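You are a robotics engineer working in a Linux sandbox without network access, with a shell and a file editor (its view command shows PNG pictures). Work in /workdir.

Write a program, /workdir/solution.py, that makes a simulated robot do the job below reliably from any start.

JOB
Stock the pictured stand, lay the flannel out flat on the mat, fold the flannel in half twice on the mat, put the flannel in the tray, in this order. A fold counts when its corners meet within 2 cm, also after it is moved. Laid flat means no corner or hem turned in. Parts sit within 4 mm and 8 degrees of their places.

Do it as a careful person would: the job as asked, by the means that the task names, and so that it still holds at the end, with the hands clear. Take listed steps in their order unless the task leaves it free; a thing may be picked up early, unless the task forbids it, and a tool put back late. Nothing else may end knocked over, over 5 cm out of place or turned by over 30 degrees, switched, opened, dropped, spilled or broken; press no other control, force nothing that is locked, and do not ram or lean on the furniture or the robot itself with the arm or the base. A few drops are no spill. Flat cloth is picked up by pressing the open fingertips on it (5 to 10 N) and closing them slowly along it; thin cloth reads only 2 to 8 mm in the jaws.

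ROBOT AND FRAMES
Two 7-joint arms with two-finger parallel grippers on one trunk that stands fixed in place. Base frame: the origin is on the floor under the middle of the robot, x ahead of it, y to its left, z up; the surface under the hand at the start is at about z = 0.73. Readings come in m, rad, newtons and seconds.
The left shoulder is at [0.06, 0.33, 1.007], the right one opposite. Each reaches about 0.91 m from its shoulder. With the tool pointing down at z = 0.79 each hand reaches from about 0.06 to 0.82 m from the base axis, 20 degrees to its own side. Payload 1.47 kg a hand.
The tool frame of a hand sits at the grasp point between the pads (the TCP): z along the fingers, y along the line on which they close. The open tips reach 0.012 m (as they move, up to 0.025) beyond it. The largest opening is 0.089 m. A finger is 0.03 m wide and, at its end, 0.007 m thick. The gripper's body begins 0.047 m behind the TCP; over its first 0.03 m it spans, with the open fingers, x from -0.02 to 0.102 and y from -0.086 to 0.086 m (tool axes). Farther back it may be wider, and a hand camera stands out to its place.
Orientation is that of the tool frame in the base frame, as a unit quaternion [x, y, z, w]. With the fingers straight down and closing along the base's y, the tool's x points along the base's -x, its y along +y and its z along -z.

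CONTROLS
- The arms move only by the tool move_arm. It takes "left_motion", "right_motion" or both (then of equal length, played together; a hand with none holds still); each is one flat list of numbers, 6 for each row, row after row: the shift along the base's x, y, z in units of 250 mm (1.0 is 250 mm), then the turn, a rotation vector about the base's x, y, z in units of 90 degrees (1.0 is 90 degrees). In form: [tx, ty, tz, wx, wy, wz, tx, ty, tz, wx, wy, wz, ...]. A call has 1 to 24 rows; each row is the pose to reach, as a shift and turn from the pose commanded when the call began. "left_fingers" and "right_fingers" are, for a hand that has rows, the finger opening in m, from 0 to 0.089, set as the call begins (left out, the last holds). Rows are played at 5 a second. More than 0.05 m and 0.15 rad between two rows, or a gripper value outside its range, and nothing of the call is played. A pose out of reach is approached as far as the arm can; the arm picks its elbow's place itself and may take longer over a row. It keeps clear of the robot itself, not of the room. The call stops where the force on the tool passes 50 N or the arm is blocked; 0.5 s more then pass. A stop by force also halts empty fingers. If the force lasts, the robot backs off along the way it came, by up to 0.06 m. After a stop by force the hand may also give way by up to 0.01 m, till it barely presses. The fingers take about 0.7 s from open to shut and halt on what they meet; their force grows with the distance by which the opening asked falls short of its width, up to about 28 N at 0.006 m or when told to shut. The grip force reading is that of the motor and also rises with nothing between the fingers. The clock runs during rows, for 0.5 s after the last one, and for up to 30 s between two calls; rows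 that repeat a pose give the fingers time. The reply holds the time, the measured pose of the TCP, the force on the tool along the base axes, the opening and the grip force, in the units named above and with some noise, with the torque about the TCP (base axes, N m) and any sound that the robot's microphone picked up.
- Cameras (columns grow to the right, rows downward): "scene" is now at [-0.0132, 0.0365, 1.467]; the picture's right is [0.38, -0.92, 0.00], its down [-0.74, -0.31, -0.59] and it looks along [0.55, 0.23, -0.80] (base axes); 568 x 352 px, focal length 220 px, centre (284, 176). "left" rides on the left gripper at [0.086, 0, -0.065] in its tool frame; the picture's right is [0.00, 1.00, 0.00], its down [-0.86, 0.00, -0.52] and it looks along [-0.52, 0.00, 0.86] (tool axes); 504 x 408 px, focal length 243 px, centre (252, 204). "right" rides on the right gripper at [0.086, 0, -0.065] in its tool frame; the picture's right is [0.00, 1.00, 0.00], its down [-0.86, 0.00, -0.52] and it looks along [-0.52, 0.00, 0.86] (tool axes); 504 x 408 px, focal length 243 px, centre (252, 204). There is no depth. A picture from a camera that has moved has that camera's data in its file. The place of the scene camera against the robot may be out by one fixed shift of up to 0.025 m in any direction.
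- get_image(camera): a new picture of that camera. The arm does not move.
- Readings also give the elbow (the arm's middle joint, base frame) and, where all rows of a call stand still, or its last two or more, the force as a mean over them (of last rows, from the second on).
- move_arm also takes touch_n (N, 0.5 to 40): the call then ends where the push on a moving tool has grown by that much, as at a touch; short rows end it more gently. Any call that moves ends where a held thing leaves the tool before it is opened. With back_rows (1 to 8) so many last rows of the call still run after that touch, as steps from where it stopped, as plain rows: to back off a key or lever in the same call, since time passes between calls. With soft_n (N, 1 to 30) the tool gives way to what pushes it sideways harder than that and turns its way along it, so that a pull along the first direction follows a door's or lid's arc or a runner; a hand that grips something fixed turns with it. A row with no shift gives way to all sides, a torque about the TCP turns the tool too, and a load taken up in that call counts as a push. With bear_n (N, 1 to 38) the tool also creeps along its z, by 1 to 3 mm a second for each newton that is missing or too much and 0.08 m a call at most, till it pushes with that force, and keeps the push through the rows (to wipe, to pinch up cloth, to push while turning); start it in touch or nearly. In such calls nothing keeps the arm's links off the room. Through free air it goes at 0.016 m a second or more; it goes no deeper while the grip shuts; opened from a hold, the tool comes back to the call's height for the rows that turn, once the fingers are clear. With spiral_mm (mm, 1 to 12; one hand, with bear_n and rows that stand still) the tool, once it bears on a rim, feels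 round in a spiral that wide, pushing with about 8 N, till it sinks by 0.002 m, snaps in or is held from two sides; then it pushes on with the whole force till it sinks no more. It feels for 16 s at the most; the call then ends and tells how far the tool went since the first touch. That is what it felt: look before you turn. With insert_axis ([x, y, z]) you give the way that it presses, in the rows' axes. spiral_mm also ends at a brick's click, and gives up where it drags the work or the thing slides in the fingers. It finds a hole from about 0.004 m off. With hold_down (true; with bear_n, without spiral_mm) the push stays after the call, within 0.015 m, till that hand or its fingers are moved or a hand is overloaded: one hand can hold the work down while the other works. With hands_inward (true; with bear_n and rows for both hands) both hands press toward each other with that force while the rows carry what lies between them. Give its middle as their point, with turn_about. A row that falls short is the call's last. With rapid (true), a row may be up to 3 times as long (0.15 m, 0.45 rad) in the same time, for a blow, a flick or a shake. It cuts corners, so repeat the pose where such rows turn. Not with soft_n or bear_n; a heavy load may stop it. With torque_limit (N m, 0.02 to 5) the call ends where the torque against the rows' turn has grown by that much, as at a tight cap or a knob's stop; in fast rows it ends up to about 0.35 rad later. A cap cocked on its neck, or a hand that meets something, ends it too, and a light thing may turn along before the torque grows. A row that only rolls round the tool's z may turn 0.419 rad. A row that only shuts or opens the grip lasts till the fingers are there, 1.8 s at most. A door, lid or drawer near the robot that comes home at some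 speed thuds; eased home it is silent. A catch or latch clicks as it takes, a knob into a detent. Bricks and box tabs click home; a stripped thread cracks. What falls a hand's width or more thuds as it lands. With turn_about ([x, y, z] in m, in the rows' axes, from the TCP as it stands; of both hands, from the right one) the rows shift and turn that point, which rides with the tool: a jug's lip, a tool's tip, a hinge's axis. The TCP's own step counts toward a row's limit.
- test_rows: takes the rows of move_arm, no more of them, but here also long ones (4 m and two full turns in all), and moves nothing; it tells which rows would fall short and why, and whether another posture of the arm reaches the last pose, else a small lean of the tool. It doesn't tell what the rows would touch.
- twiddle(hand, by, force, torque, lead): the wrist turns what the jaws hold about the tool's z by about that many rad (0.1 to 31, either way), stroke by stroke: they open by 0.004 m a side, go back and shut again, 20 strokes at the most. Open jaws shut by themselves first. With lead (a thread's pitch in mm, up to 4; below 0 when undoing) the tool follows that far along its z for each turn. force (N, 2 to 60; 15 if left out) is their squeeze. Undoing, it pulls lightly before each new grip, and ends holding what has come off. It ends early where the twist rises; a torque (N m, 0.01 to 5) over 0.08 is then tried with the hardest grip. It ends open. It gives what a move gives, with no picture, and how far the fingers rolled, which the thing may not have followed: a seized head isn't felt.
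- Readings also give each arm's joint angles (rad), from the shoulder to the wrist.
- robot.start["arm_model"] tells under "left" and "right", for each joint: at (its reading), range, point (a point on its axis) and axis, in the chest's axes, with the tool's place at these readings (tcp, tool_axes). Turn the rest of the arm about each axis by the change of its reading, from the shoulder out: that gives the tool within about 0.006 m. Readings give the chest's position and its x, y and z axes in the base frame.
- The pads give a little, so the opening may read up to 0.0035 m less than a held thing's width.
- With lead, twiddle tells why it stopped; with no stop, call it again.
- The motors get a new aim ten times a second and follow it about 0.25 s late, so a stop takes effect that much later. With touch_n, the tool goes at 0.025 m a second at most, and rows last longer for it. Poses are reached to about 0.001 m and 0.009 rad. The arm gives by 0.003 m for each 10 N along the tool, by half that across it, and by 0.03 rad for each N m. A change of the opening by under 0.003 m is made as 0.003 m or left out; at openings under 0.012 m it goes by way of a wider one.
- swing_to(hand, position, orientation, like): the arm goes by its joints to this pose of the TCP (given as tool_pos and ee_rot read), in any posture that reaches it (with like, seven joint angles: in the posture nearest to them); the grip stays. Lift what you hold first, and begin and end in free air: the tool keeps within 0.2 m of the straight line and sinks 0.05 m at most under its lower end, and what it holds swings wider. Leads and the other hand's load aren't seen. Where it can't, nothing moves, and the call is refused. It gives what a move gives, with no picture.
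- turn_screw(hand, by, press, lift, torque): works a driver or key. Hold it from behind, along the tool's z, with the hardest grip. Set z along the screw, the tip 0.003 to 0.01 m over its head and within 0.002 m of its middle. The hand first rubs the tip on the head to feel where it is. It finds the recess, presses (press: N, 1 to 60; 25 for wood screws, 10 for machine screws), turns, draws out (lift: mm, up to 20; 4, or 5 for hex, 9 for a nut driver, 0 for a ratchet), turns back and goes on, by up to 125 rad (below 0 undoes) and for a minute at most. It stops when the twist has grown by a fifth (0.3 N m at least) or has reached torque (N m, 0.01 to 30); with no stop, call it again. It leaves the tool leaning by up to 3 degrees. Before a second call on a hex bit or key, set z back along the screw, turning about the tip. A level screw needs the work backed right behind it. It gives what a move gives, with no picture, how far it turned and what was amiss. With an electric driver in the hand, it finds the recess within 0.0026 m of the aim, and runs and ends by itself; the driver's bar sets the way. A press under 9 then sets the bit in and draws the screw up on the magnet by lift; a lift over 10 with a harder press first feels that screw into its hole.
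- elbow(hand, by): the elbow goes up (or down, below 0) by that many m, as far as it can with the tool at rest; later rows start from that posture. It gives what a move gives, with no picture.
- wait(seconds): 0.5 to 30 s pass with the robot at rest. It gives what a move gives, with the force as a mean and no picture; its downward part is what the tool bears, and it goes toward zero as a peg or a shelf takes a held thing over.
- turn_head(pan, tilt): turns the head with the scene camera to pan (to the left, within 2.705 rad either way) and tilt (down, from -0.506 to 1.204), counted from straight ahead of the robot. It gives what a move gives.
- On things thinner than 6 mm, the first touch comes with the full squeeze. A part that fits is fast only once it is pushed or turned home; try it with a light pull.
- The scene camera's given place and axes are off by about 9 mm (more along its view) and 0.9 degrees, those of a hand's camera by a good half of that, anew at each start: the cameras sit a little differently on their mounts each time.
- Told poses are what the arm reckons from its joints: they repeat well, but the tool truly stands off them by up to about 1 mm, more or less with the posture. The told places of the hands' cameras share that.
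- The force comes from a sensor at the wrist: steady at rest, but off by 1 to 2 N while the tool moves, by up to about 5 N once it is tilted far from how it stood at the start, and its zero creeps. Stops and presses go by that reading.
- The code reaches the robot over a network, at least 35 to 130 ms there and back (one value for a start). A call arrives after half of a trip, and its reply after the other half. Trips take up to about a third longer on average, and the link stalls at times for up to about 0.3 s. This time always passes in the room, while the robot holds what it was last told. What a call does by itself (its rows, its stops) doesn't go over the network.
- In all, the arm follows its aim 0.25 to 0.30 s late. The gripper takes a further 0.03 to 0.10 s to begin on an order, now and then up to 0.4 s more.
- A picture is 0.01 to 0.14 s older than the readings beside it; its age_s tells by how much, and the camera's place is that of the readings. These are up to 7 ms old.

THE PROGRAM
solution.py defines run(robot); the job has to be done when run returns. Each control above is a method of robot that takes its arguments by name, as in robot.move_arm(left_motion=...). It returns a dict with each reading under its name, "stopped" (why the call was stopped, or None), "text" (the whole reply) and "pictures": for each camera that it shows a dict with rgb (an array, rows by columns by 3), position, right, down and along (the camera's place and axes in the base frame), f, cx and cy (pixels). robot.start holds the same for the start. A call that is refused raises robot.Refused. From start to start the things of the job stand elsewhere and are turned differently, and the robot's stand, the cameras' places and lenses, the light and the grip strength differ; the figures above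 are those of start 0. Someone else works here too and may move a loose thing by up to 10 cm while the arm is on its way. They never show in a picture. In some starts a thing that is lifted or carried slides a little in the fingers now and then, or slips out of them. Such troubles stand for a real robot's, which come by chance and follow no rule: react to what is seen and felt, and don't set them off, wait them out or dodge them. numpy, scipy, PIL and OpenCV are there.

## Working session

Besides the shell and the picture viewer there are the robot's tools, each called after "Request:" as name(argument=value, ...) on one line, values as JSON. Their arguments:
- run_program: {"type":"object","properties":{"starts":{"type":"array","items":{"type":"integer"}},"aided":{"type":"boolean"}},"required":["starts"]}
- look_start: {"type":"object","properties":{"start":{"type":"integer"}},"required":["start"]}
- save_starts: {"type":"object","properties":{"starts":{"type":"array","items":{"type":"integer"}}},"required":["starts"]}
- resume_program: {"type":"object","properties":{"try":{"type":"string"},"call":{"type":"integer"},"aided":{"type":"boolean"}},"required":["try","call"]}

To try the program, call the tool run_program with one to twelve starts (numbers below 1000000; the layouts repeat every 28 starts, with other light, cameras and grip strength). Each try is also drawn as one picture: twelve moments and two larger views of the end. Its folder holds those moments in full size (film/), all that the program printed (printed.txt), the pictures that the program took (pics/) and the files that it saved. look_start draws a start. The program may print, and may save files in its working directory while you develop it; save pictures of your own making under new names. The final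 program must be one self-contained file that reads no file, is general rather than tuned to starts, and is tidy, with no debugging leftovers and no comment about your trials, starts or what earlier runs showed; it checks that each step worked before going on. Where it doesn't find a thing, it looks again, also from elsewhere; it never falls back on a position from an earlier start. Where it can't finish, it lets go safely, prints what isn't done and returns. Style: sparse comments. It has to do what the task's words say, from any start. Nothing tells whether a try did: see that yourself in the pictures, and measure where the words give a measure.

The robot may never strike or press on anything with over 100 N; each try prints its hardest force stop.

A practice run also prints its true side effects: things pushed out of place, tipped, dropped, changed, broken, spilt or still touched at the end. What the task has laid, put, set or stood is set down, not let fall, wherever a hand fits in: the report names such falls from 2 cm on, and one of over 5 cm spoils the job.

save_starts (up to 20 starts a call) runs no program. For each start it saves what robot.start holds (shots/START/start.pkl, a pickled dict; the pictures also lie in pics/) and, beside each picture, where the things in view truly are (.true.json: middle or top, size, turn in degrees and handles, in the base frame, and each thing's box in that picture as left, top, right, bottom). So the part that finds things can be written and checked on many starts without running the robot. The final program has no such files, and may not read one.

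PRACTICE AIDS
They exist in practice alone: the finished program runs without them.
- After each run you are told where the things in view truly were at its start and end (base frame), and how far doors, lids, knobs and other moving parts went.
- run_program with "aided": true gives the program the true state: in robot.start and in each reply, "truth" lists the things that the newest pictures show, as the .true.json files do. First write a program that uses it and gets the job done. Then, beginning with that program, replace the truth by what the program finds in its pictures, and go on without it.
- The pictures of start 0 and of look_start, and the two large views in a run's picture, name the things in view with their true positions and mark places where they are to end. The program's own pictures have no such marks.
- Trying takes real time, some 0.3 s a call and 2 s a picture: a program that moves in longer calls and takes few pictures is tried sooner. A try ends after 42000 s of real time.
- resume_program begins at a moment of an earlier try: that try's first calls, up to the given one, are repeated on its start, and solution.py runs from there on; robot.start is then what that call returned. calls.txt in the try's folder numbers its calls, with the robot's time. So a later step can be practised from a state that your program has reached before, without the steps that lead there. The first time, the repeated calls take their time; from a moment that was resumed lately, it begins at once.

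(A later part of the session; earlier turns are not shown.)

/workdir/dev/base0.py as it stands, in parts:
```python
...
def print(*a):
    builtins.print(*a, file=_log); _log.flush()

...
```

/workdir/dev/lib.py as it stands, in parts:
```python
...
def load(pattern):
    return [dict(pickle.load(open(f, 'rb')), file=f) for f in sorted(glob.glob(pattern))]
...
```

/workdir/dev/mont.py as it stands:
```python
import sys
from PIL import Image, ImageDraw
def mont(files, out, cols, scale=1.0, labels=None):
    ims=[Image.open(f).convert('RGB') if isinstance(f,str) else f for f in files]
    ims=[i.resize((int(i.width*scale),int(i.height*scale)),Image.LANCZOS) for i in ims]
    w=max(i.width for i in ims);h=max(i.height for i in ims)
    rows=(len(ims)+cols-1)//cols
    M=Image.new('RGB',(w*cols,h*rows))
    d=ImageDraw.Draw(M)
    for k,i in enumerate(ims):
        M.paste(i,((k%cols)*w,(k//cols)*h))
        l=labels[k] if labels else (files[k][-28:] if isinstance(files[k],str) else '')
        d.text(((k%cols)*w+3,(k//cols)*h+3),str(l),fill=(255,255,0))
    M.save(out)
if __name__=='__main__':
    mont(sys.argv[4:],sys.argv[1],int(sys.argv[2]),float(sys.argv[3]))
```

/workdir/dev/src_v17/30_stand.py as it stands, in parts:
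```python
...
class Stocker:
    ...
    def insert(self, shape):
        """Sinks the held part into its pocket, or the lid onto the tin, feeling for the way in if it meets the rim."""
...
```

```bash
cd /workdir; cat > dev/h1.py <<'EOF'
import glob, re
for r in ('062','072','078','081','083'):
    for d in sorted(glob.glob('/workdir/runs/%s_*' % r)):
        L = open(d + '/printed.txt').read().splitlines()
        for i, l in enumerate(L):
            if l.startswith('fold2') and i > 1 and L[i-1].startswith('fold1'):
                n = 0; seq = []
                for k in range(i-2, -1, -1):
                    if not L[k].startswith('flat'): break
                    m = re.match(r'flat (TOP )?(\S+)', L[k]); seq.insert(0, m.group(2)[3:] or '-')
                flat = re.sub(r'^flat (TOP )?\S+ (g\S+ )*', '', L[i-2]); flat = re.sub(r' o\S+| >.*', '', flat)
                f1 = re.sub(r'^fold1 g\S+ | >.*| z\S+', '', L[i-1])
                g = ' '.join(re.findall(r'g[\d.]+', l.split('hang')[0])); A = re.findall(r'A\d+ x\S+', l)
                nxt = L[i+1] if i + 1 < len(L) and L[i+1].split()[0] in ('stow', 'tight') else ''
                print(r, d[-3:], ','.join(seq)[-17:].rjust(17), '|', flat.ljust(48), '|', f1.ljust(42), '|', g.ljust(9), (A[0] if A else '').ljust(20), '|', nxt[:1], ' '.join(re.findall(r'g[\d.]+,\S+|A\d+', nxt)[:1] + re.findall(r'A\d+', nxt)))
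EOF
python3 dev/h1.py
```

```text
062 448             -,-,- | u-0.5/s7.3/b3 c3.7 c1.2 2301 z1,1,14,5           | v1 170,343 P6,9 far1,-9 near0,0            | g3.7 g4.4 A19 x-3,0,-2,-17     | s g3.1,4.8 A16
062 449               -,- | u8.0/s1.7/b6 c4.0 c5.3 2103 z3,10,10,1           | v1 171,342 P4,9 far-4,-8 near-1,3          | g3.8 g4.6 A15 x-6,0,-3,-14     | s g3.5,4.9 A18
062 450         -,-,-,-,- | u-0.8/s8.0/b3 c4.2 c3.8 3210 z4,11,12,1          | v1 170,343 P9,11 far-7,1 near-2,-9         | g3.6 g4.1 A21 x-18,0,-4,-20    | s g4.1,4.8 A23
062 452     -,-,-,-,-,-,- | u0.7/s6.7/b3 c4.5 c2.2 3012 z1,12,10,6           | v1 173,345 P7,14 far-6,-1 near-9,-8        | g4.0 g4.4 A18 x-8,0,-6,-18     |  
062 453             -,-,- | u2.5/s7.2/b5 c0.8 c4.8 2301 z1,1,10,1            | v1 171,340 P4,6 far6,-2 near2,-3           | g3.6 g4.4 A14 x3,0,-1,-11      | s g4.0,5.2 A16
062 460               -,- | u0.7/s2.8/b3 c1.3 c1.1 3012 z2,12,12,1           | v1 171,340 P7,9 far-6,1 near-8,-4          | g4.0 g4.8 A11 x-5,0,-4,-11     | s g4.4,6.4 A14
062 462               -,- | u2.6/s2.9/b6 c3.7 c5.3 2103 z6,9,10,1            | v1 170,344 P10,13 far0,-11 near0,-10       | g3.5 g3.5 A34 x-18,0,-6,-30    | s g4.4,4.0 A25
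062 473   -,-,-,-,-,-,-,- | u-0.2/s2.0/b4 c3.3 c4.1 0123 z14,7,12,1          | v1 173,346 P10,15 far5,-10 near1,-10       | g4.6 g4.9 A24 x5,0,-3,-17      |  
072 504          03,21,01 | u3.0/s6.3/b0,4 c2.3 c2.7  3012 z1,6,17,1         | 170,341 f.985 P7,11 far-11,1 near-6,-3     | g3.9 g4.4 A20 x-19,0,-1,-20    |  
072 506          03,21,10 | u1.9/s4.8/b6,4 c1.8 c3.9  3012 z1,13,16,1        | 171,341 f.992 P9,11 far-9,1 near-5,-10     | g3.6 g4.7 A11 x-8,0,-3,-10     |  
072 507             03,01 | u1.2/s0.0/b1,3 c4.5 c4.8  2103 z5,10,10,4        | 172,341 f.974 P7,8 far1,-4 near2,-3        | g4.5 g4.8 A14 x-1,0,-5,-13     |  
072 511                03 | u3.6/s2.8/b5,4 c5.7 c0.2  2301 z1,1,5,8          | 173,343 f.963 P8,15 far7,-4 near9,-7       | g3.2                           |  
072 513                   | fold1  342,337 f.961 3012 z2,10,15,1             | 169,346 f.970 P9,12 far-9,-2 near-7,-10    | g3.6 g4.4 A17 x-12,0,-5,-16    |  
072 515 21,03,03,01,03,01 | u2.3/s2.3/b3,4 c4.6 c7.7  2103 z6,22,8,1         | 171,342 f.982 P8,9 far1,-7 near1,-8        | g3.9 g4.7 A19 x-4,0,-4,-18     |  
072 518       03,10,23,10 | u1.4/s2.8/b1,5 c5.0 c6.0  2103 z3,8,13,1         | 171,344 f.979 P6,11 far4,0 near4,-10       | g4.1 g4.8 A25 x-1,0,-3,-24     |  
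072 519       03,21,10,12 | u6.9/s7.7/b1,9 c2.5 c7.1  3210 z1,8,1,1          | 170,340 f.974 P11,11 far-9,6 near-4,-10    | g3.6 g4.3 A17 x-12,0,-2,-16    |  
072 523 01,01,01,01,01,03 | u0.4/s0.3/b2,6 c7.8 c7.2  2301 z1,13,8,9         | 170,345 f.969 P5,12 far4,2 near10,-7       | g3.6 g3.6 A42 x-18,0,-5,-35    |  
072 526       03,21,03,12 | u0.5/s3.2/b6,3 c1.5 c6.6  3210 z8,10,1,1         | 171,342 f.982 P5,11 far-6,-1 near-5,-2     | g3.6 g3.9 A20 x-13,0,-2,-14    |  
072 529          03,01,23 | u4.5/s6.9/b5,4 c2.2 c6.1  1230 z3,1,19,1         | 171,344 f.971 P4,14 far-3,-2 near-4,-13    | g3.7 g4.3 A29 x-17,0,1,-22     |  
072 531          23,01,03 | u2.6/s8.4/b4,6 c0.6 c3.5  2301 z1,1,1,1          | 172,344 f.973 P2,9 far-2,-9 near2,-1       | g3.6 g4.4 A18 x-4,0,-4,-16     |  
078 536    03,30,10,30,10 | u-0.2/s1.7/b2,2 c3.4 c2.3  2103 z3,1,13,5        | 170,344 f.971 P9,10 far0,-10 near-3,-8     | g3.2 g4.7 A13 x-1,0,-2,-8      | t g23.6,24.3 A14
078 537          03,21,03 | u-3.4/s8.4/b2,5 c1.8 c1.1  2301 z1,1,12,1        | 173,346 f.979 P3,5 far5,-2 near2,-2        | g3.5 g4.4 A21 x-2,0,-5,-20     | t g4.0,4.0 A18
078 540    03,03,21,03,12 | u2.1/s7.9/b2,4 c2.7 c3.8  3210 z4,10,1,1         | 170,344 f.984 P7,8 far-5,-1 near-2,-8      | g3.5 g4.3 A13 x-6,0,0,-10      | t g3.2,4.9 A22
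078 544             02,12 | u5.9/s7.9/b4,5 c2.3 c1.8  3210 z1,10,1,1         | 170,342 f.983 P4,13 far-4,-1 near-5,-12    | g3.6 g3.6 A34 x-20,0,-5,-30    | t g4.4,0.0 A34
078 545       03,21,10,01 | u2.2/s2.8/b4,5 c2.4 c3.0  3012 z1,11,12,2        | 172,340 f.991 P5,11 far-4,-2 near-4,-10    | g3.7 g4.7 A11 x-4,0,1,-7       | t g4.7,5.9 A6
078 546       03,01,23,10 | u3.8/s4.5/b1,7 c3.0 c4.7  2103 z5,12,8,1         | 169,342 f.987 P7,15 far0,-1 near15,-2      | g4.3 g5.7 A23 x-2,0,-4,-23     | t g4.1,4.3 A25
078 554          03,21,01 | u11.2/s6.4/b3,6 c1.8 c3.7  3012 z1,6,15,1        | 172,340 f.965 P9,12 far-8,-5 near-9,-8     | g2.4                           |  
078 557    03,01,23,30,21 | u7.5/s3.2/b5,5 c8.0 c7.1  3210 z8,3,1,11         | 172,344 f.977 P9,11 far-3,-2 near-1,-8     | g4.3 g2.7                      |  
081 560          03,21,01 | u2.7/s6.9/b1,5 c0.3 c2.7  3012 z1,10,13,1        | 170,338 f.992 P7,11 far-7,1 near-6,-9      | g3.6 g4.3 A16 x-9,0,-5,-15     | s g4.3,5.8 A9
081 563 21,01,12,01,21,01 | u2.5/s2.6/b1,10 c2.6 c11.1  3012 z1,9,7,1        | 172,341 f.986 P6,10 far-8,6 near-4,-4      | g3.7 g4.4 A18 x-8,0,-2,-14     | s g4.1,5.1 A15
081 566       03,21,03,21 | u4.6/s6.1/b4,3 c3.0 c8.3  3210 z9,11,10,1        | 170,347 f.965 P11,12 far-7,-1 near-6,-9    | g4.1 g4.9 A17 x-4,0,-1,-5      | s g8.7,11.6 A18
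081 567          03,03,21 | u8.2/s3.1/b9,4 c4.6 c4.2  3210 z7,12,2,4         | 171,346 f.969 P12,14 far-11,-1 near-11,-4  | g3.5 g4.9 A22 x-19,0,-10,-21   |  
081 570           -,03,01 | u8.9/s3.3/b10,5 c7.5 c1.2  2103 z1,1,1,10        | 172,347 f.970 P15,19 far7,-17 near6,-10    | g6.1 g5.1 A20 x1,0,-2,-12      | s g4.8,12.2 A21
081 577          03,21,10 | u0.7/s4.1/b2,4 c1.4 c3.7  3012 z1,5,11,1         | 170,343 f.985 P10,13 far-9,-5 near-8,-10   | g3.5 g3.8                      |  
081 578       03,21,30,21 | u4.3/s3.0/b5,4 c3.2 c4.0  3210 z2,11,1,1         | 171,346 f.976 P6,8 far-5,0 near-5,-6       | g4.0 g4.4 A15 x-4,0,-6,-14     | s g4.4,6.4 A14
081 580          03,01,23 | u7.5/s1.2/b8,3 c1.1 c8.0  1230 z4,1,1,1          | 172,344 f.975 P5,7 far-3,-4 near-7,-2      | g4.1 g4.9 A25 x-3,0,-14,-21    | s g4.1,5.9 A13
081 581          23,03,01 | u2.1/s2.3/b1,4 c1.2 c1.1  2103 z1,9,12,1         | 171,337 f.973 P2,3 far1,-2 near0,2         | g3.6 g4.3 A20 x-4,0,-5,-19     | s g3.2,4.8 A18
081 583             03,21 | u2.7/s6.1/b3,7 c0.7 c7.2  3210 z5,10,5,1         | 171,343 f.971 P11,14 far-12,2 near-8,-8    | g3.6 g4.1                      |  
081 583    02,21,23,01,32 | u4.5/s1.7/b4,6 c2.5 c6.8  0321 z8,9,12,1         | 171,342 f.974 P6,6 far2,0 near5,-4         | g3.6 g4.8 A19 x0,0,1,-13       | s g4.3,6.0 A16
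081 584       03,21,03,21 | u5.6/s6.9/b6,6 c3.1 c5.1  3210 z7,10,1,1         | 170,343 f.975 P8,11 far-8,0 near-5,-6      | g3.6 g4.8 A19 x-12,0,-5,-15    | s g4.4,4.8 A21
081 586          03,21,01 | u7.6/s8.6/b2,7 c5.6 c7.9  3012 z1,6,11,6         | 171,342 f.978 P9,12 far-5,7 near-4,-10     | g2.3                           |  
081 586             20,01 | u3.6/s5.8/b1,4 c1.4 c5.2  3012 z2,8,11,3         | 170,344 f.981 P4,9 far-2,1 near-3,-8       | g3.6 g4.9 A18 x-7,0,-8,-17     | s g4.3,5.9 A13
083 589             03,01 | u-0.2/s3.5/b1,4 c6.6 c1.8  2103 z1,12,10,7       | 174,341 f.982 P2,13 far1,-2 near5,6        | g4.5                           |  
083 589             01,01 | u2.6/s0.2/b3,9 c1.0 c4.1  2103 z5,11,11,1        | 174,342 f.983 P3,6 far0,-2 near5,2         | g4.0 g5.6 A15 x0,0,-2,-13      | s g4.5,6.4 A11
083 590             03,21 | u0.3/s0.7/b3,4 c0.5 c5.5  3210 z6,11,10,1        | 170,343 f.980 P9,14 far-12,0 near-9,-1     | g3.5 g4.4 A16 x-12,0,-6,-15    | s g4.8,4.0 A22
083 590 12,03,30,21,03,23 | u-0.4/s0.5/b3,4 c0.7 c1.4  1230 z1,8,11,1        | 171,343 f.980 P5,14 far-5,-2 near-6,-13    | g2.4                           |  
083 590             20,23 | u4.2/s1.7/b1,4 c0.5 c1.3  1230 z1,9,15,1         | 171,342 f.984 P5,9 far-5,-2 near-5,-8      | g3.5 g4.4 A21 x-12,0,-5,-20    |  
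083 592 03,32,30,30,21,23 | u-2.1/s0.5/b3,1 c8.5 c7.5  0321 z9,1,7,9         | 172,342 f.985 P9,9 far-2,-2 near1,1        | g3.6 g4.4 A19 x-4,0,-1,-14     | s g4.0,6.1 A15
083 592             10,32 | u5.4/s1.9/b3,9 c3.8 c3.4  1230 z1,11,16,1        | 170,344 f.982 P3,3 far-2,1 near2,-2        | g2.1                           |  
083 592             01,23 | u2.2/s3.7/b2,6 c3.1 c1.9  1230 z2,14,16,1        | 170,345 f.985 P3,8 far-5,-3 near-2,-2      | g2.1                           |  
083 593          03,21,01 | u1.9/s8.3/b0,4 c2.4 c1.4  3012 z1,9,11,1         | 170,342 f.990 P8,9 far-8,1 near-4,-8       | g3.9 g4.3 A14 x-7,0,-2,-12     | s g4.3,12.1 A15
083 593    22,32,02,12,30 | u3.8/s6.1/b2,4 c9.2 c2.6  2301 z1,1,13,9         | 170,340 f.966 P9,17 far-5,-16 near5,5      | g3.9 g3.1                      |  
083 597       23,03,01,21 | u5.9/s1.9/b4,8 c6.4 c8.2  3210 z13,1,1,6         | 170,344 f.968 P9,19 far-15,6 near0,-8      | g4.5                           |  
083 597             20,12 | u5.9/s0.1/b0,9 c8.4 c3.6  0123 z1,14,7,1         | 172,342 f.977 P4,15 far0,3 near13,7        | g3.5 g6.1 A22 x-5,0,0,-20      |  
083 599 03,01,03,01,03,01 | u10.1/s0.9/b3,11 c10.8 c5.1  2301 z5,10,9,1      | 172,346 f.961 P14,27 far4,-8 near27,-4     | g3.2 g4.0                      |  
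083 601       03,21,10,03 | u-0.5/s4.4/b3,3 c5.5 c3.3  2301 z1,1,11,6        | 172,345 f.976 P6,8 far5,-3 near5,-4        | g3.9 g4.8 A16 x1,0,-1,-14      | s g4.5,5.1 A16
083 601 30,01,01,23,03,32 | u11.6/s3.2/b6,8 c8.3 c6.4  0321 z3,12,1,1        | 172,349 f.970 P7,10 far5,-4 near3,-6       | g3.6 g3.9                      |  
083 603       03,21,12,03 | u-0.4/s1.2/b5,2 c2.0 c1.2  2301 z1,16,12,3       | 170,342 f.985 P5,8 far5,-2 near3,-5        | g4.0 g5.2 A16 x2,0,-2,-13      | s g4.9,5.9 A10
083 610          03,21,01 | u4.8/s5.8/b0,4 c1.3 c2.0  3012 z1,8,11,1         | 173,341 f.985 P7,11 far-7,0 near-3,-10     | g4.1                           |  
083 613          03,01,23 | u-2.5/s1.1/b1,2 c1.5 c6.2  1230 z3,4,12,1        | 171,344 f.977 P5,6 far-4,0 near-5,-4       | g4.0 g5.2 A13 x-1,0,-3,-10     |  
083 615 03,03,12,23,21,23 | u8.2/s2.0/b5,3 c8.0 c7.0  1230 z11,3,1,9         | 170,344 f.982 P15,22 far-10,-9 near-8,-10  | g3.7 g4.4 A46 x-17,0,-3,-37    |  
```

```bash
cd /workdir; ls runs/083_start593 | grep -E "^p(3[5-9]|4|5[0-2])[0-9]*_" | tr '\n' ' '; echo; sed -n 372,412p runs/083_start593/trace.txt | cut -c1-330; cat dev/cu.py; cat dev/lib.py | head -60
```

```text
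p353_left_poise.pkl p354_right_poise.pkl p370_right_dbgshut.pkl p372_right_dbghigh.pkl p382_left_view_of.pkl p388_right_view_of.pkl p392_right_view_of.pkl p399_left_poise.pkl p400_right_poise.pkl p408_right_dbgshut.pkl p422_left_view_of.pkl p425_right_view_of.pkl p434_left_poise.pkl p435_right_poise.pkl p443_right_dbgshut.pkl p457_left_view_of.pkl p460_right_view_of.pkl p468_left_poise.pkl p469_right_poise.pkl p478_right_dbgshut.pkl p492_left_view_of.pkl p495_right_view_of.pkl p503_left_poise.pkl p504_right_poise.pkl p512_right_dbgshut.pkl p526_left_view_of.pkl p529_right_view_of.pkl 
372 dbghigh<dbg_look<dbg_look get_image right 
373 carry<lay_down<second_fold move_arm t=567.0 {} | l [0.5793, 0.2484, 0.9115] F[-0.81, 0.44, -0.95] g0.0039/24.6 J[-0.2, 0.3, 0.4, 1.9, -0.1, 1.0, 1.9] | r [0.589, 0.1078, 0.9049] F[0.21, 0.23, -0.06] g0.0043/23.3 J[0.8, 0.8, -0.1, 1.1, 0.0, 1.2, 2.2] 
374 carry<lay_down<second_fold move_arm t=570.8 {} | l [0.3216, 0.2274, 0.7663] F[-0.2, 0.3, 0.7] g0.0043/23.9 J[-0.1, -0.2, 0.5, 2.9, 0.2, 0.4, 1.9] | r [0.3427, 0.0904, 0.771] F[2.1, -0.1, 8.5] g0.0055/23.8 J[1.0, 0.4, -0.0, 2.1, 0.0, 0.6, 2.5] 
375 release<lay_down<second_fold move_arm t=573.8 {'left_fingers': 0.028, 'right_fingers': 0.028} | l [0.3217, 0.2275, 0.7655] F[-0.57, 0.29, -0.6] g0.0285/0.0 J[-0.1, -0.2, 0.5, 2.9, 0.2, 0.4, 1.9] | r [0.3434, 0.092, 0.7742] F[0.34, 0.03, 0.92] g0.0281/0.1 J[1.0, 0.4, -0.0, 2.1, 0.0, 0.6, 2.5] 
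376 carry<release<lay_down move_arm t=575.4 {} | l [0.3098, 0.2262, 0.8163] F[-0.4, 0.4, -1.1] g0.0285/0.1 J[0.0, -0.4, 0.5, 2.9, 0.3, 0.7, 1.8] | r [0.3279, 0.0853, 0.8122] F[0.2, 0.2, 0.1] g0.0281/0.1 J[1.0, 0.3, -0.0, 2.1, 0.0, 0.7, 2.5] 
377 can_play<travel<park test_rows  ['every row is in reach']
378 travel<park<run move_arm t=580.9 {} | r [0.3295, -0.1487, 0.9424] F[-0.1, -0.4, -0.3] g0.0281/0.1 J[1.0, -0.5, -0.3, 2.6, -0.2, 1.1, -0.5] 
379 travel<park<run move_arm t=582.5 {} | r [0.3296, -0.1691, 0.9504] F[-0.04, 0.05, 0.06] g0.0281/0.1 J[1.0, -0.6, -0.4, 2.6, -0.2, 1.1, -0.8] 
380 can_play<travel<view_of test_rows  ['every row is in reach']
381 travel<view_of<run move_arm t=584.7 {'left_fingers': 0.089} | l [0.3927, 0.1202, 0.9306] F[-0.18, 0.04, -0.62] g0.0889/0.1 J[-0.1, -0.2, 0.7, 2.3, -0.0, 1.1, 2.2] 
382 view_of<run get_image left 
383 can_play<travel<park test_rows  ['every row is in reach']
384 travel<park<is_packet move_arm t=588.0 {} | l [0.3596, 0.5201, 0.9496] F[-0.43, 0.71, -0.97] g0.0889/0.1 J[-0.4, -0.4, -0.2, 2.5, -0.1, 1.1, 0.9] 
385 can_play<travel<view_of test_rows  ['every row is in reach']
386 travel<view_of<is_packet move_arm t=594.0 {'right_fingers': 0.089} | r [0.4847, 0.0106, 0.8599] F[0.1, 0.0, 0.3] g0.0885/0.1 J[0.9, 0.4, -0.4, 2.0, 1.0, 1.0, 1.1] 
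387 travel<view_of<is_packet move_arm t=595.2 {} | r [0.4852, 0.011, 0.8544] F[0.22, 0.32, 0.19] g0.0885/0.0 J[0.9, 0.4, -0.4, 2.0, 1.0, 1.0, 1.1] 
388 view_of<is_packet<run get_image right 
389 can_play<travel<view_of test_rows  ['every row is in reach']
390 travel<view_of<find_tray move_arm t=600.7 {'right_fingers': 0.089} | r [0.4045, -0.2047, 0.9832] F[0.2, 0.1, 0.1] g0.0885/0.0 J[0.9, -0.5, -0.5, 2.4, -0.1, 1.1, -1.1] 
391 travel<view_of<find_tray move_arm t=601.7 {} | r [0.4046, -0.2046, 0.9832] F[0.13, 0.1, -0.01] g0.0885/0.0 J[0.9, -0.5, -0.5, 2.4, -0.1, 1.1, -1.1] 
392 view_of<find_tray<stow get_image right 
393 can_play<travel<hover test_rows  ['every row is in reach']
394 travel<hover<poise move_arm t=607.8 {'right_fingers': 0.048} | r [0.3116, 0.0658, 0.8702] F[0.1, 0.2, 0.1] g0.0484/0.0 J[0.8, 0.1, 0.2, 2.2, -0.1, 0.8, 2.5] 
395 travel<hover<poise move_arm t=609.4 {} | r [0.304, 0.088, 0.8156] F[0.24, 0.29, -0.58] g0.0484/0.0 J[0.9, 0.3, 0.1, 2.2, -0.1, 0.7, 2.8] 
396 can_play<travel<hover test_rows  ['every row is in reach']
397 travel<hover<poise move_arm t=612.6 {'left_fingers': 0.048} | l [0.3151, 0.2303, 0.8162] F[-0.12, 0.31, -1.45] g0.048/0.1 J[0.0, -0.5, 0.5, 2.9, 0.3, 0.6, 1.6] 
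398 move_elbow<raise_elbow<hover elbow t=613.5 {'hand': 'left', 'by': 0.1} | l [0.3153, 0.2303, 0.8163] F[-0.5, 0.7, -0.8] g0.048/0.0 J[0.0, -0.5, 0.5, 2.9, 0.3, 0.6, 1.6] ['left hand out of reach, approached as far as the arm can: row 1']
399 poise<take_up<stow get_image left 
400 poise<take_up<stow get_image right 
401 press<take_together<take_both move_arm t=615.4 {} | l [0.3164, 0.2311, 0.7655] F[0.0, 0.1, -1.1] g0.048/0.1 J[-0.1, -0.2, 0.5, 3.0, 0.3, 0.3, 1.7] | r [0.3037, 0.0887, 0.7654] F[0.1, 0.1, 0.3] g0.0484/0.0 J[0.9, 0.4, 0.1, 2.2, -0.2, 0.6, 2.8] 
402 <genexpr><bear<press move_arm t=617.4 {'bear_n': 7} | l [0.3178, 0.2305, 0.7545] F[-1.07, 1.05, 3.08] g0.0484/0.7 J[-0.1, -0.1, 0.5, 3.0, 0.2, 0.2, 1.7] | r [0.3059, 0.0892, 0.7554] F[0.09, -0.39, 3.58] g0.0491/1.0 J[0.9, 0.4, 0.1, 2.2, -0.2, 0.5, 2.8] 
403 close<take_together<take_both move_arm t=618.7 {'left_fingers': 0.039, 'right_fingers': 0.039, 'bear_n': 7} | l [0.3223, 0.2303, 0.7553] F[-1.1, 2.6, 7.9] g0.0406/1.4 J[-0.1, -0.1, 0.5, 3.0, 0.2, 0.3, 1.7] | r [0.3112, 0.0894, 0.7564] F[0.8, 0.1, 7.2] g0.0406/1.3 J[0.9, 0.4, 0.1, 2.2, -0.2, 0.5, 2.8] 
404 close<take_together<take_both move_arm t=620.0 {'left_fingers': 0.03, 'right_fingers': 0.03, 'bear_n': 7} | l [0.3283, 0.2297, 0.7563] F[-0.6, 1.5, 6.9] g0.0289/0.9 J[-0.1, -0.1, 0.5, 2.9, 0.2, 0.3, 1.7] | r [0.3156, 0.0895, 0.7572] F[0.2, -0.2, 8.8] g0.0296/1.7 J[0.9, 0.4, 0.1, 2.2, -0.2, 0.5, 2.8] 
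405 close<take_together<take_both move_arm t=621.4 {'left_fingers': 0.020999999999999998, 'right_fingers': 0.020999999999999998, 'bear_n': 7} | l [0.3317, 0.229, 0.7571] F[-4.6, 0.6, 13.3] g0.0203/3.7 J[-0.1, -0.1, 0.5, 2.9, 0.2, 0.3, 1.7] | r [0.3178, 0.0907, 0.7588] F[-2.9, -0.1, 10.5] g0.0207/2.6 J[0.9, 0.4, 0.1, 2.2, -0.2, 0
406 close<take_together<take_both move_arm t=622.8 {'left_fingers': 0.012, 'right_fingers': 0.012, 'bear_n': 7} | l [0.3358, 0.2281, 0.7575] F[-1.6, 0.0, 7.5] g0.0125/0.8 J[-0.2, -0.1, 0.6, 2.9, 0.1, 0.3, 1.8] | r [0.3225, 0.0903, 0.7599] F[-2.2, 0.6, 8.7] g0.0148/9.2 J[0.9, 0.4, 0.1, 2.2, -0.2, 0.5, 2.8] 
407 close<take_together<take_both move_arm t=628.4 {'left_fingers': 0.0, 'right_fingers': 0.0} | l [0.3361, 0.2277, 0.7577] F[-1.53, -1.15, 8.22] g0.0074/12.4 J[-0.2, -0.1, 0.6, 2.9, 0.1, 0.3, 1.8] | r [0.3224, 0.0905, 0.7602] F[-1.75, 0.55, 9.69] g0.0129/21.8 J[0.9, 0.4, 0.1, 2.2, -0.2, 0.5, 2.8] 
408 dbgshut<dbg_look<dbg_look get_image right 
409 close<take_together<take_both move_arm t=630.3 {} | l [0.3355, 0.2287, 0.7751] F[-0.8, 0.1, -1.2] g0.0043/24.2 J[-0.1, -0.2, 0.5, 2.9, 0.2, 0.4, 1.7] | r [0.3236, 0.087, 0.7743] F[-0.1, 0.4, 0.0] g0.0121/19.4 J[0.9, 0.4, 0.1, 2.1, -0.1, 0.6, 2.7] 
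410 carry<let_go<run move_arm t=631.3 {} | l [0.3352, 0.2284, 0.7681] F[-0.9, 0.0, -0.7] g0.0043/22.7 J[-0.1, -0.1, 0.5, 2.9, 0.2, 0.4, 1.7] | r [0.3236, 0.087, 0.7678] F[-0.1, 0.2, 0.4] g0.0121/20.1 J[0.9, 0.4, 0.1, 2.1, -0.1, 0.6, 2.7] 
411 release<let_go<run move_arm t=632.5 {'left_fingers': 0.028, 'right_fingers': 0.028} | l [0.3353, 0.2285, 0.7681] F[-1.06, 0.17, -0.9] g0.0277/0.1 J[-0.1, -0.1, 0.5, 2.9, 0.2, 0.4, 1.7] | r [0.3237, 0.087, 0.7677] F[-0.05, 0.24, 0.37] g0.0281/0.0 J[0.9, 0.4, 0.1, 2.1, -0.1, 0.6, 2.7] 
412 carry<release<let_go move_arm t=634.1 {} | l [0.3238, 0.2297, 0.8172] F[-0.7, 0.8, -0.8] g0.0277/0.1 J[-0.1, -0.4, 0.5, 2.9, 0.3, 0.6, 1.6] | r [0.3118, 0.0881, 0.8181] F[-0.1, 0.1, 0.2] g0.0281/0.0 J[0.9, 0.3, 0.2, 2.2, -0.1, 0.7, 2.7] 
"""cu.py hand tags runs...: bright close-ups between the jaws"""
import pickle, cv2, numpy as np, glob, sys
rows=[]; tags=sys.argv[2].split(',')
for r in sys.argv[3:]:
    ims=[]
    for t in tags:
        fs=sorted(glob.glob('/workdir/runs/%s*/p*%s_dbg%s.pkl'%(r,sys.argv[1],t.split(':')[0]))); k=int(t.split(':')[1]) if ':' in t else 0
        im=pickle.load(open(fs[k],'rb'))['rgb'][170:330,190:314].astype(np.float32)/255 if len(fs)>k else np.zeros((160,124,3))
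        im=(np.clip(im*1.3,0,1)**0.5*255).astype(np.uint8); w=min(240,1600//len(tags))
        im=cv2.resize(im,(w,int(w*1.3)),interpolation=cv2.INTER_CUBIC); cv2.putText(im,r+' '+t,(4,14),0,.45,(255,255,0),1); ims.append(im)
    rows.append(np.hstack(ims))
cv2.imwrite('/workdir/view/a.png',np.vstack(rows)[...,::-1])
"""Loads src/*.py into this namespace for offline work."""
import glob, pickle, sys, time
for _f in sorted(glob.glob('/workdir/src/*.py')):
    exec(compile(open(_f).read(), _f, 'exec'))
np.set_printoptions(precision=4, suppress=True, linewidth=200)
from PIL import Image
sys.path.insert(0, '/workdir/dev')
from mont import mont
def load(pattern):
    return [dict(pickle.load(open(f, 'rb')), file=f) for f in sorted(glob.glob(pattern))]
def show(ims, cols, scale=1.0, labels=None, out='/workdir/view/a.png'):
    mont([Image.fromarray(np.ascontiguousarray(i)) for i in ims], out, cols, scale, labels or [''] * len(ims))
NAMES = {'stand': 'polishing stand', 'tin': 'wax tin', 'lid': 'wax tin lid', 'block': 'buffing block', 'rouge': 'rouge bar', 'board': 'polishing board'}
def overlay(view, things, half=60, zoom=3, centre=None, ):
    c = view.project(things[0].p if centre is None else centre).round()
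    im = cv2.resize(cv2.getRectSubPix(view.rgb, (2 * half + 1, 2 * half + 1), tuple(c)), None, fx=zoom, fy=zoom, interpolation=cv2.INTER_CUBIC)
    for t in things:
        for q in t.edges_in(view)[1]:
            q = (q - c + half + .5) * zoom - .5
            cv2.circle(im, (int(round(q[0] * 8)), int(round(q[1] * 8))), 8, (0, 255, 255), -1, cv2.LINE_AA, 3)
    return im
def tilt_deg(t): return np.degrees(np.arccos(np.clip(t.axis[2], -1, 1)))
def yaw_deg(t): return np.degrees(angle_of(t.rot.apply([1, 0, 0])))
def layout(s):
    import json
    T = {}
    for f in glob.glob('/workdir/shots/%d/**/*.true.json' % (s % 28), recursive=True):
        t = json.load(open(f)); t = t if isinstance(t, list) else t.get('things', t)
        T.update({x['name']: x for x in t})
    return T
def against_truth(t): return ""
import re
def mount_of(run):
    t = open(run + '/log.txt').read()
    return [np.array(eval(x)) for x in re.findall(r"array\((\[[^]]*\])\)", t[t.index('wall'):].split('\n')[0])]
def views_of(run, pattern):
    m = mount_of(run); out = []
    for p in load(run + '/' + pattern):
        h = 'right' if '_right_' in p['file'] else 'left'
        v = View(p, m[h == 'right'], p['state'][h + '_finger_gap']); v.truth = p['truth']; v.state = p['state']; v.file = p['file']
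        v.pose = Pose.of(p['state'][h + '_tool_pos'], Rot.from_quat(p['state'][h + '_ee_rot']), 0); out.append(v)
    return out
def true_thing(shape, truth):
    t = truth[NAMES[shape.name]]
    return Thing(shape, t['centre'], turned(np.radians(t['yaw']))), t['tilt']
def cloth_truth(): return ''
def corner_truth(p): return ''
def dbg(*a): pass
def dbg_look(*a): pass
```

```bash
cd /workdir; cat > dev/h2.py <<'EOF'
import pickle, cv2, numpy as np, glob, sys
rows=[]
for r in sys.argv[1:]:
    d = glob.glob('/workdir/runs/%s_start%s' % tuple(r.split('/')))[0]
    fs = sorted(glob.glob(d + '/p*_right_*.pkl'), key=lambda f: int(f.split('/p')[-1].split('_')[0]))
    out = []
    for i, f in enumerate(fs):
        if 'dbgshut' in f:
            p = pickle.load(open(f, 'rb')); c = np.array(p['truth']['flannel']['own_corners'])
            if np.ptp(c[:, :2], axis=0).max() < 0.06:
                out = [fs[i-1], f] + [g for g in fs[i+1:i+2] if 'high' in g]; break
    ims = []
    for f in (out + [None])[:3]:
        if f is None: ims.append(np.zeros((330, 264, 3), np.uint8)); continue
        p = pickle.load(open(f, 'rb'))
        im = p['rgb'][(100 if 'poise' in f else 190):(250 if 'poise' in f else 340), 192:312].astype(np.float32) / 255
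        im = (np.clip(im * 1.2, 0, 1) ** 0.6 * 255).astype(np.uint8)
        im = cv2.resize(im, (264, 330), interpolation=cv2.INTER_CUBIC)
        cv2.putText(im, r + ' g%.1f' % (1000 * p['state']['right_finger_gap']), (4, 14), 0, .5, (255, 255, 0), 1); ims.append(im)
    rows.append(np.hstack(ims))
rows += [np.zeros_like(rows[0])] * (len(rows) % 2)
cv2.imwrite('/workdir/view/a.png', np.vstack([np.hstack(rows[k:k+2]) for k in range(0, len(rows), 2)])[..., ::-1])
EOF
python3 dev/h2.py 083/593 081/566 081/570 081/560 083/590 083/603 083/601 081/584
```

```text
(no output)
```

View /workdir/view/a.png

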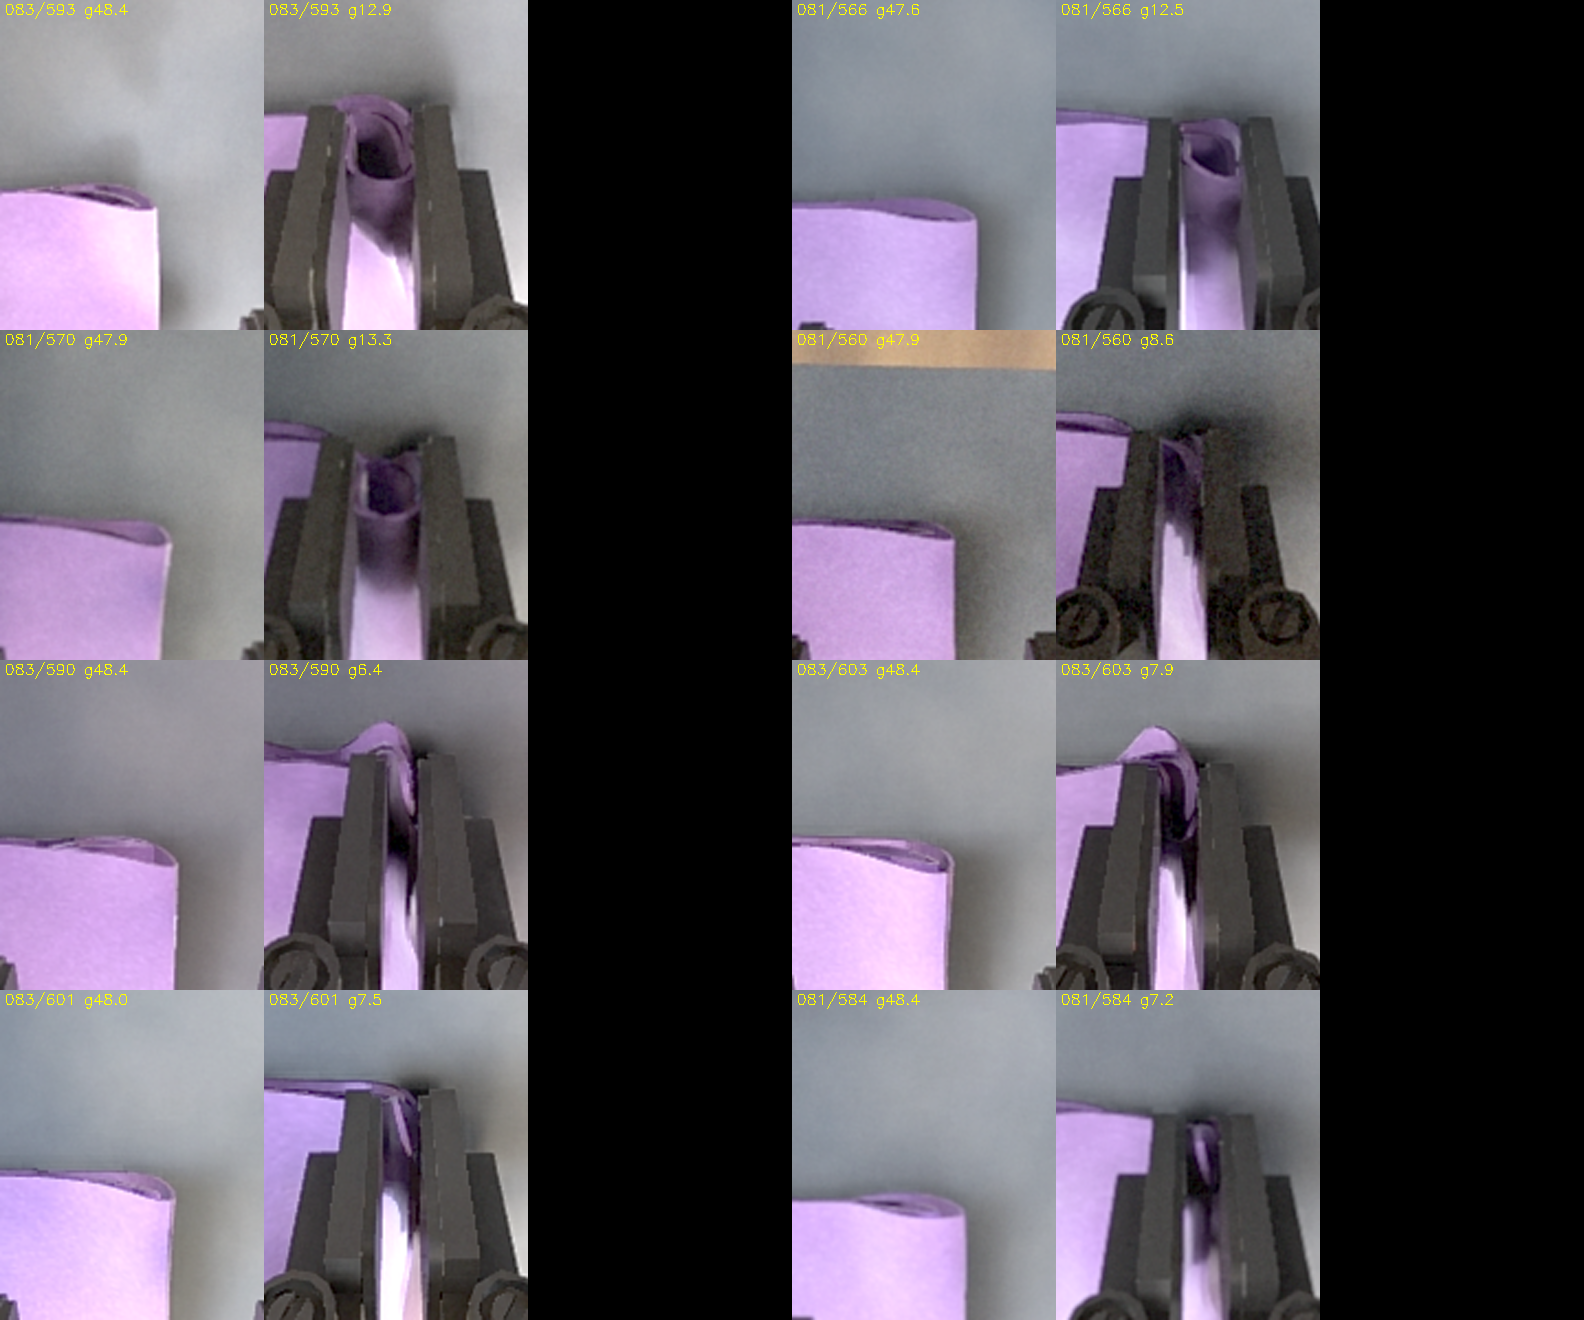

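```bash
cd /workdir; cat dev/g4.py; for s in 081_start577 081_start583; do echo "=== $s"; awk '/STEP fold the flannel again/{c++} c==1' runs/$s/log.txt | head -24 | cut -c1-260; done; for s in 083_start593 083_start599 083_start601; do echo "=== $s"; awk '/STEP fold the flannel again -> 0/{c++} c==1' runs/$s/log.txt | head -16 | cut -c1-260; done
```

```text
import sys; sys.path.insert(0,'/workdir/dev')
from lib import *
ims,lab=[],[]
for a in sys.argv[1:]:
    r,s,t0=a.split('/'); run='runs/%s_start%s'%(r,s)
    for v in views_of(run,'p*_view_of.pkl'):
        t=v.truth.get('flannel')
        if not t or v.picture['by'][1] not in ('run','_frun') or v.state['t']<float(t0) or v.eye[2]<.95: continue
        pl=Plan((.45,.17),.62,.0018,.733); im=pl.draw(v,v.rgb)[0].astype(np.float32)
        im=np.clip(im*255/np.percentile(im,99.5),0,255).astype(np.uint8).copy()
        for k,q in enumerate(t['own_corners']):
            x=tuple(int(x) for x in pl.pixel(np.array(q[:2]))); cv2.circle(im,x,2,(0,255,255),-1); cv2.putText(im,'%d:%d'%(k,round(q[2]*1000-730)),x,0,.4,(255,255,0),1)
        ims.append(im); lab.append('%s t%.0f o%.2f'%(s,v.state['t'],t['lies_open']))
show(ims[:20],5,0.8,lab[:20])
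=== 081_start577
STEP fold the flannel again -> 0 t=646
spot [-0.0047  0.0048] Spot(middle=array([0.4454, 0.1998]), way=array([-1.,  0.]), run_up=0.08) True
choose -0.05 [('right', array([0.4381, 0.0798]), np.float64(-4.65), np.False_, 'c1[-122, 43, 1]'), ('left', array([0.5783, 0.1291]), np.float64(-2.7), False, 'c0[2, 0, 5]')]
near right None c1[-122, 43, 1]
  shut [0.0038]
shut open 0.35 top 0.777 PAIRS 10 14 own 567,116,5 319,119,1 323,110,1 554,111,3 [] []
pinch True ['right'] [0.0038]
near left None c0[-58, -50, 4]
outline 0.349 uneven 218.0 [0.1973 0.2501] open 0.34 top 0.759 PAIRS 13 17 own 539,90,5 292,125,1 296,113,1 523,85,6 fill 0.794 True
flat 218.0 9.3 [-1. 14. 20. -1.]
STEP lay the flannel out flat -> 0 t=697
spot [-0.0047  0.0048] Spot(middle=array([0.4454, 0.1998]), way=array([-1.,  0.]), run_up=0.08) True
choose 3.13 [('left', array([0.2928, 0.1132]), np.float64(-3.44), False, 'c2[3, 0, 1]'), ('right', array([0.4434, 0.0643]), np.float64(-3.34), False, 'c3[80, 21, 6]')]
near left [2.4638 0.7912] c2[1, -1, 1]
  shut [0.0026]
pinch True ['left'] [0.0026]
near right None c3[80, 21, 6]
  shut [0.0032]
pinch True ['right'] [0.0032]
stretched 0.1899348058794686 0.23486089387051776 0.0026 0.0029
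rise left [-0.0011  0.0004  0.0938] [0.223, -0.864, -0.182, 2.85, -0.119, 1.346, -1.419]
outline 0.409 uneven 214.7 [0.3197 0.1717] open 0.41 top 0.779  own 377,29,4 385,116,4 329,319,1 278,55,3 fill 0.836 True
flat 214.7 13.7 [ 6. 16. 24. 12.]
STEP lay the flannel out flat -> 0 t=779
=== 081_start583
STEP fold the flannel again -> 0 t=560
spot [-0.0234  0.0382] Spot(middle=array([0.4269, 0.2335]), way=array([-1.,  0.]), run_up=0.08) True
choose -0.22 [('right', array([0.4356, 0.1339]), np.float64(-4.97), np.False_, 'c1[-100, 33, 1]'), ('left', array([0.5724, 0.1782]), np.float64(-2.9), False, 'c2[4, -4, 1]')]
near right None c1[-100, 33, 1]
near right None c1[-85, 13, 1]
  shut [0.0043]
shut open 0.35 top 0.784 PAIRS 13 20 own 313,165,1 333,168,1 558,164,1 546,165,7 [] []
pinch True ['right'] [0.0041]
near left None c2[-91, -52, 1]
rise left [0.0001 0.0002 0.0946] [0.019, 0.194, 0.248, 1.979, -0.059, 0.972, 0.539]
rise right [ 0.0001 -0.0004  0.0901] [1.021, 0.454, -0.103, 1.604, 0.058, 1.084, 2.728]
outline 0.309 uneven 231.4 [0.2013 0.2199] open 0.31 top 0.759 PAIRS 14 19 own 270,182,1 289,178,1 484,127,1 472,130,7 fill 0.784 True
flat 231.4 6.3 [-1. 10. 22.  0.]
STEP lay the flannel out flat -> 0 t=616
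spot [-0.0234  0.0382] Spot(middle=array([0.4269, 0.2335]), way=array([-1.,  0.]), run_up=0.08) True
choose 1.41 [('left', array([0.2697, 0.1826]), np.float64(-3.67), False, 'c0[0, -1, 1]'), ('right', array([0.3957, 0.1091]), np.float64(-3.77), False, 'c3[76, 21, 7]')]
near left [ 2.0037 -2.0131] c0[-2, 1, 1]
  shut [0.0024]
pinch True ['left'] [0.002]
near right None c3[58, 18, 7]
  shut [0.0024]
pinch True ['right'] [0.002]
stretched 0.24354684883777056 0.26524738418919064 0.002 0.002
rise left [-0.0004  0.0001  0.0913] [0.112, -0.946, -0.382, 2.859, -0.234, 1.414, -1.592]
=== 083_start593
STEP fold the flannel again -> 0 t=1269
spot [-0.0234  0.0048] Spot(middle=array([0.4266, 0.1994]), way=array([-1.,  0.]), run_up=np.float64(0.0669511538140266)) True
choose -0.19 [('left', array([0.5282, 0.2685]), np.float64(-1.47), False, 'c3[27, -149, 3]'), ('right', array([0.5539, 0.1069]), np.float64(-4.64), False, 'c2[0, -2, 1]')]
near left [-2.2887 -4.071 ] c3[29, -144, 3]
  shut [0.0031]
pinch True ['left'] [0.0027]
!! 850 ['move_elbow', 'raise_elbow'] ['right hand out of reach, approached as far as the arm can: row 1']
elbow right [0.203, -0.1328, 1.178] [1.016, 0.791, -0.354, 1.379, 0.295, 1.025, 2.1]
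near right None c2[16, 38, 1]
near right [4.11   1.9539] c2[-2, 1, 1]
  shut [0.0008]
shut open 0.33 top 0.777 PAIRS 10 11 own 317,108,1 325,112,8 561,147,2 562,157,1 [array([0.4964, 0.2695, 0.762 ])] [0.0027]
pinch True ['right'] [0.0008]
near right [ 9.1794 13.3615] c2[2, 0, 3]
  shut [0.0031]
shut open 0.34 top 0.777 PAIRS 11 11 own 317,108,1 325,112,8 561,157,2 570,163,1 [array([0.4965, 0.2694, 0.7619])] [0.0027]
=== 083_start599
STEP fold the flannel again -> 0 t=1072
spot [-0.0234  0.0143] Spot(middle=array([0.427 , 0.3103]), way=array([-1.,  0.]), run_up=np.float64(0.06268722112193738)) True
choose 2.11 [('right', array([0.4391, 0.2092]), np.float64(-4.71), np.False_, 'c1[-115, 32, 1]'), ('left', array([0.5502, 0.411 ]), np.float64(-1.56), False, 'c3[15, -163, 1]')]
near right None c1[-115, 32, 1]
near right None c1[-103, 11, 1]
  shut [0.0043]
shut open 0.34 top 0.788 PAIRS 17 25 own 311,242,1 334,232,1 541,229,12 551,238,1 [] []
pinch True ['right'] [0.0043]
near left [ -3.1839 -23.0865] c3[4, -150, 1]
  shut [0.0016]
pinch True ['left'] [0.0016]
outline 0.203 uneven 281.8 [0.1571 0.1884] open 0.2 top 0.782 ALL 66 own 414,220,5 373,218,1 417,218,16 434,243,1 fill 0.770 True
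flat 281.8 14.2 [30.  4. 18.  8.]
STEP lay the flannel out flat -> 0 t=1150
spot [-0.0234  0.0143] Spot(middle=array([0.427 , 0.3103]), way=array([-1.,  0.]), run_up=np.float64(0.06268722112193738)) True
choose 3.60 [('right', array([0.4167, 0.2164]), np.float64(-2.07), False, 'c2[0, 2, 16]'), ('left', array([0.4098, 0.3517]), np.float64(-1.2), False, 'c3[24, -109, 1]')]
=== 083_start601
STEP fold the flannel again -> 0 t=1576
spot [-0.0234 -0.0191] Spot(middle=array([0.4274, 0.1757]), way=array([-1.,  0.]), run_up=np.float64(0.054507233448023495)) True
choose -0.57 [('right', array([0.5617, 0.1069]), np.float64(-4.39), False, 'c0[-5, 1, 7]'), ('left', array([0.5203, 0.273 ]), np.float64(-1.37), False, 'c3[25, -166, 1]')]
!! 952 ['move_elbow', 'raise_elbow'] ['right hand out of reach, approached as far as the arm can: row 1']
elbow right [0.2089, -0.1381, 1.179] [0.979, 0.785, -0.321, 1.382, 0.262, 1.018, 1.85]
near right [-2.6623  2.2594] c0[-2, -1, 7]
  shut [0.0033]
shut open 0.33 top 0.77 PAIRS 2 5 own 546,107,2 306,110,1 303,114,2 544,107,1 [] []
pinch True ['right'] [0.0027]
near left [ 16.3309 -13.4142] c3[11, -153, 1]
  shut [0.0033]
pinch True ['left'] [0.0033]
stretched 0.13261735002223105 0.14269168593562942 0.0033 0.0027
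outline 0.589 uneven 176.9 [0.2389 0.3791] open 0.58 top 0.751  own 268,108,5 480,108,1 589,270,1 378,186,11 fill 0.730 True
flat 176.9 76.2 [ 6. 12.  2. 32.]
STEP lay the flannel out flat -> 0 t=1656
```

```bash
cd /workdir; cat > dev/h3.py <<'EOF'
import pickle, glob, sys, numpy as np
d = sys.argv[1]; last = None
for f in sorted(glob.glob(d + '/p*.pkl'), key=lambda f: int(f.split('/p')[-1].split('_')[0])):
    p = pickle.load(open(f, 'rb')); t = p['truth'].get('tray')
    if t:
        now = np.array([*(1000 * np.array(t.get('centre', t.get('top')))), t['yaw']])
        if last is None or np.abs(now - last).max() > 3: print(f.split('/')[-1], 't%.0f' % p['state']['t'], now.round())
        last = now
EOF
for s in 607 615 599 610 597 613 601 603 593 590; do echo == $s; python3 dev/h3.py runs/083_start$s; done; grep -n "^tray\|pushes\|pushed" runs/083_start607/log.txt | head; python3 dev/g4.py 083/607/0
```

```text
== 607
p003_left_survey.pkl t4 [406.  62. 741. -92.]
p347_left_view_of.pkl t560 [383.  75. 741. -83.]
p422_left_view_of.pkl t713 [358.  84. 741. -76.]
p491_left_view_of.pkl t835 [362.  70. 741. -76.]
p843_right_take_tip.pkl t1484 [348.  89. 741. -83.]
p858_left_take_tip.pkl t1508 [340. 122. 750. -85.]
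p879_left_view_of.pkl t1554 [519.  32. 741.  -3.]
== 615
p003_left_survey.pkl t4 [380. -36. 741. -88.]
p277_right_view_of.pkl t398 [379. -74. 741. -90.]
== 599
p003_left_survey.pkl t3 [470.  21. 741. -80.]
p201_right_view_of.pkl t285 [472. -18. 741. -90.]
== 610
p003_left_survey.pkl t3 [ 420. -125.  741. -101.]
p346_right_view_of.pkl t449 [ 421. -166.  741.  -89.]
== 597
p003_left_survey.pkl t3 [ 412. -164.  741.  -92.]
== 613
p003_left_survey.pkl t3 [ 415.  -53.  741. -109.]
p219_right_view_of.pkl t287 [415. -92. 741. -89.]
== 601
p003_left_survey.pkl t4 [ 400. -178.  741.  -92.]
== 603
p006_left_survey.pkl t5 [ 367. -178.  741.  -97.]
== 593
p003_left_survey.pkl t3 [ 404. -158.  741. -117.]
p184_right_view_of.pkl t226 [ 406. -178.  741. -112.]
== 590
p003_left_survey.pkl t5 [437. -99. 741. -80.]
p252_right_view_of.pkl t343 [ 439. -139.  741.  -89.]
4:tray 0.51 [[-11.7  -3.3  -0. ] t0.0/0 y1.3]
64:tray 0.5134307797365775 [[-13.4  -0.7  -0. ] t0.0/0 y-0.1]
65:tray again 0.7934484915035211 [ 0.0109 -0.0003  0.    ] goal [ 0.    -0.042  0.   ] 0.050000000000000044
66:tray 0.4898994467990164 [[-3.1 -0.3 -0. ] t0.0/0 y-0.0]
```

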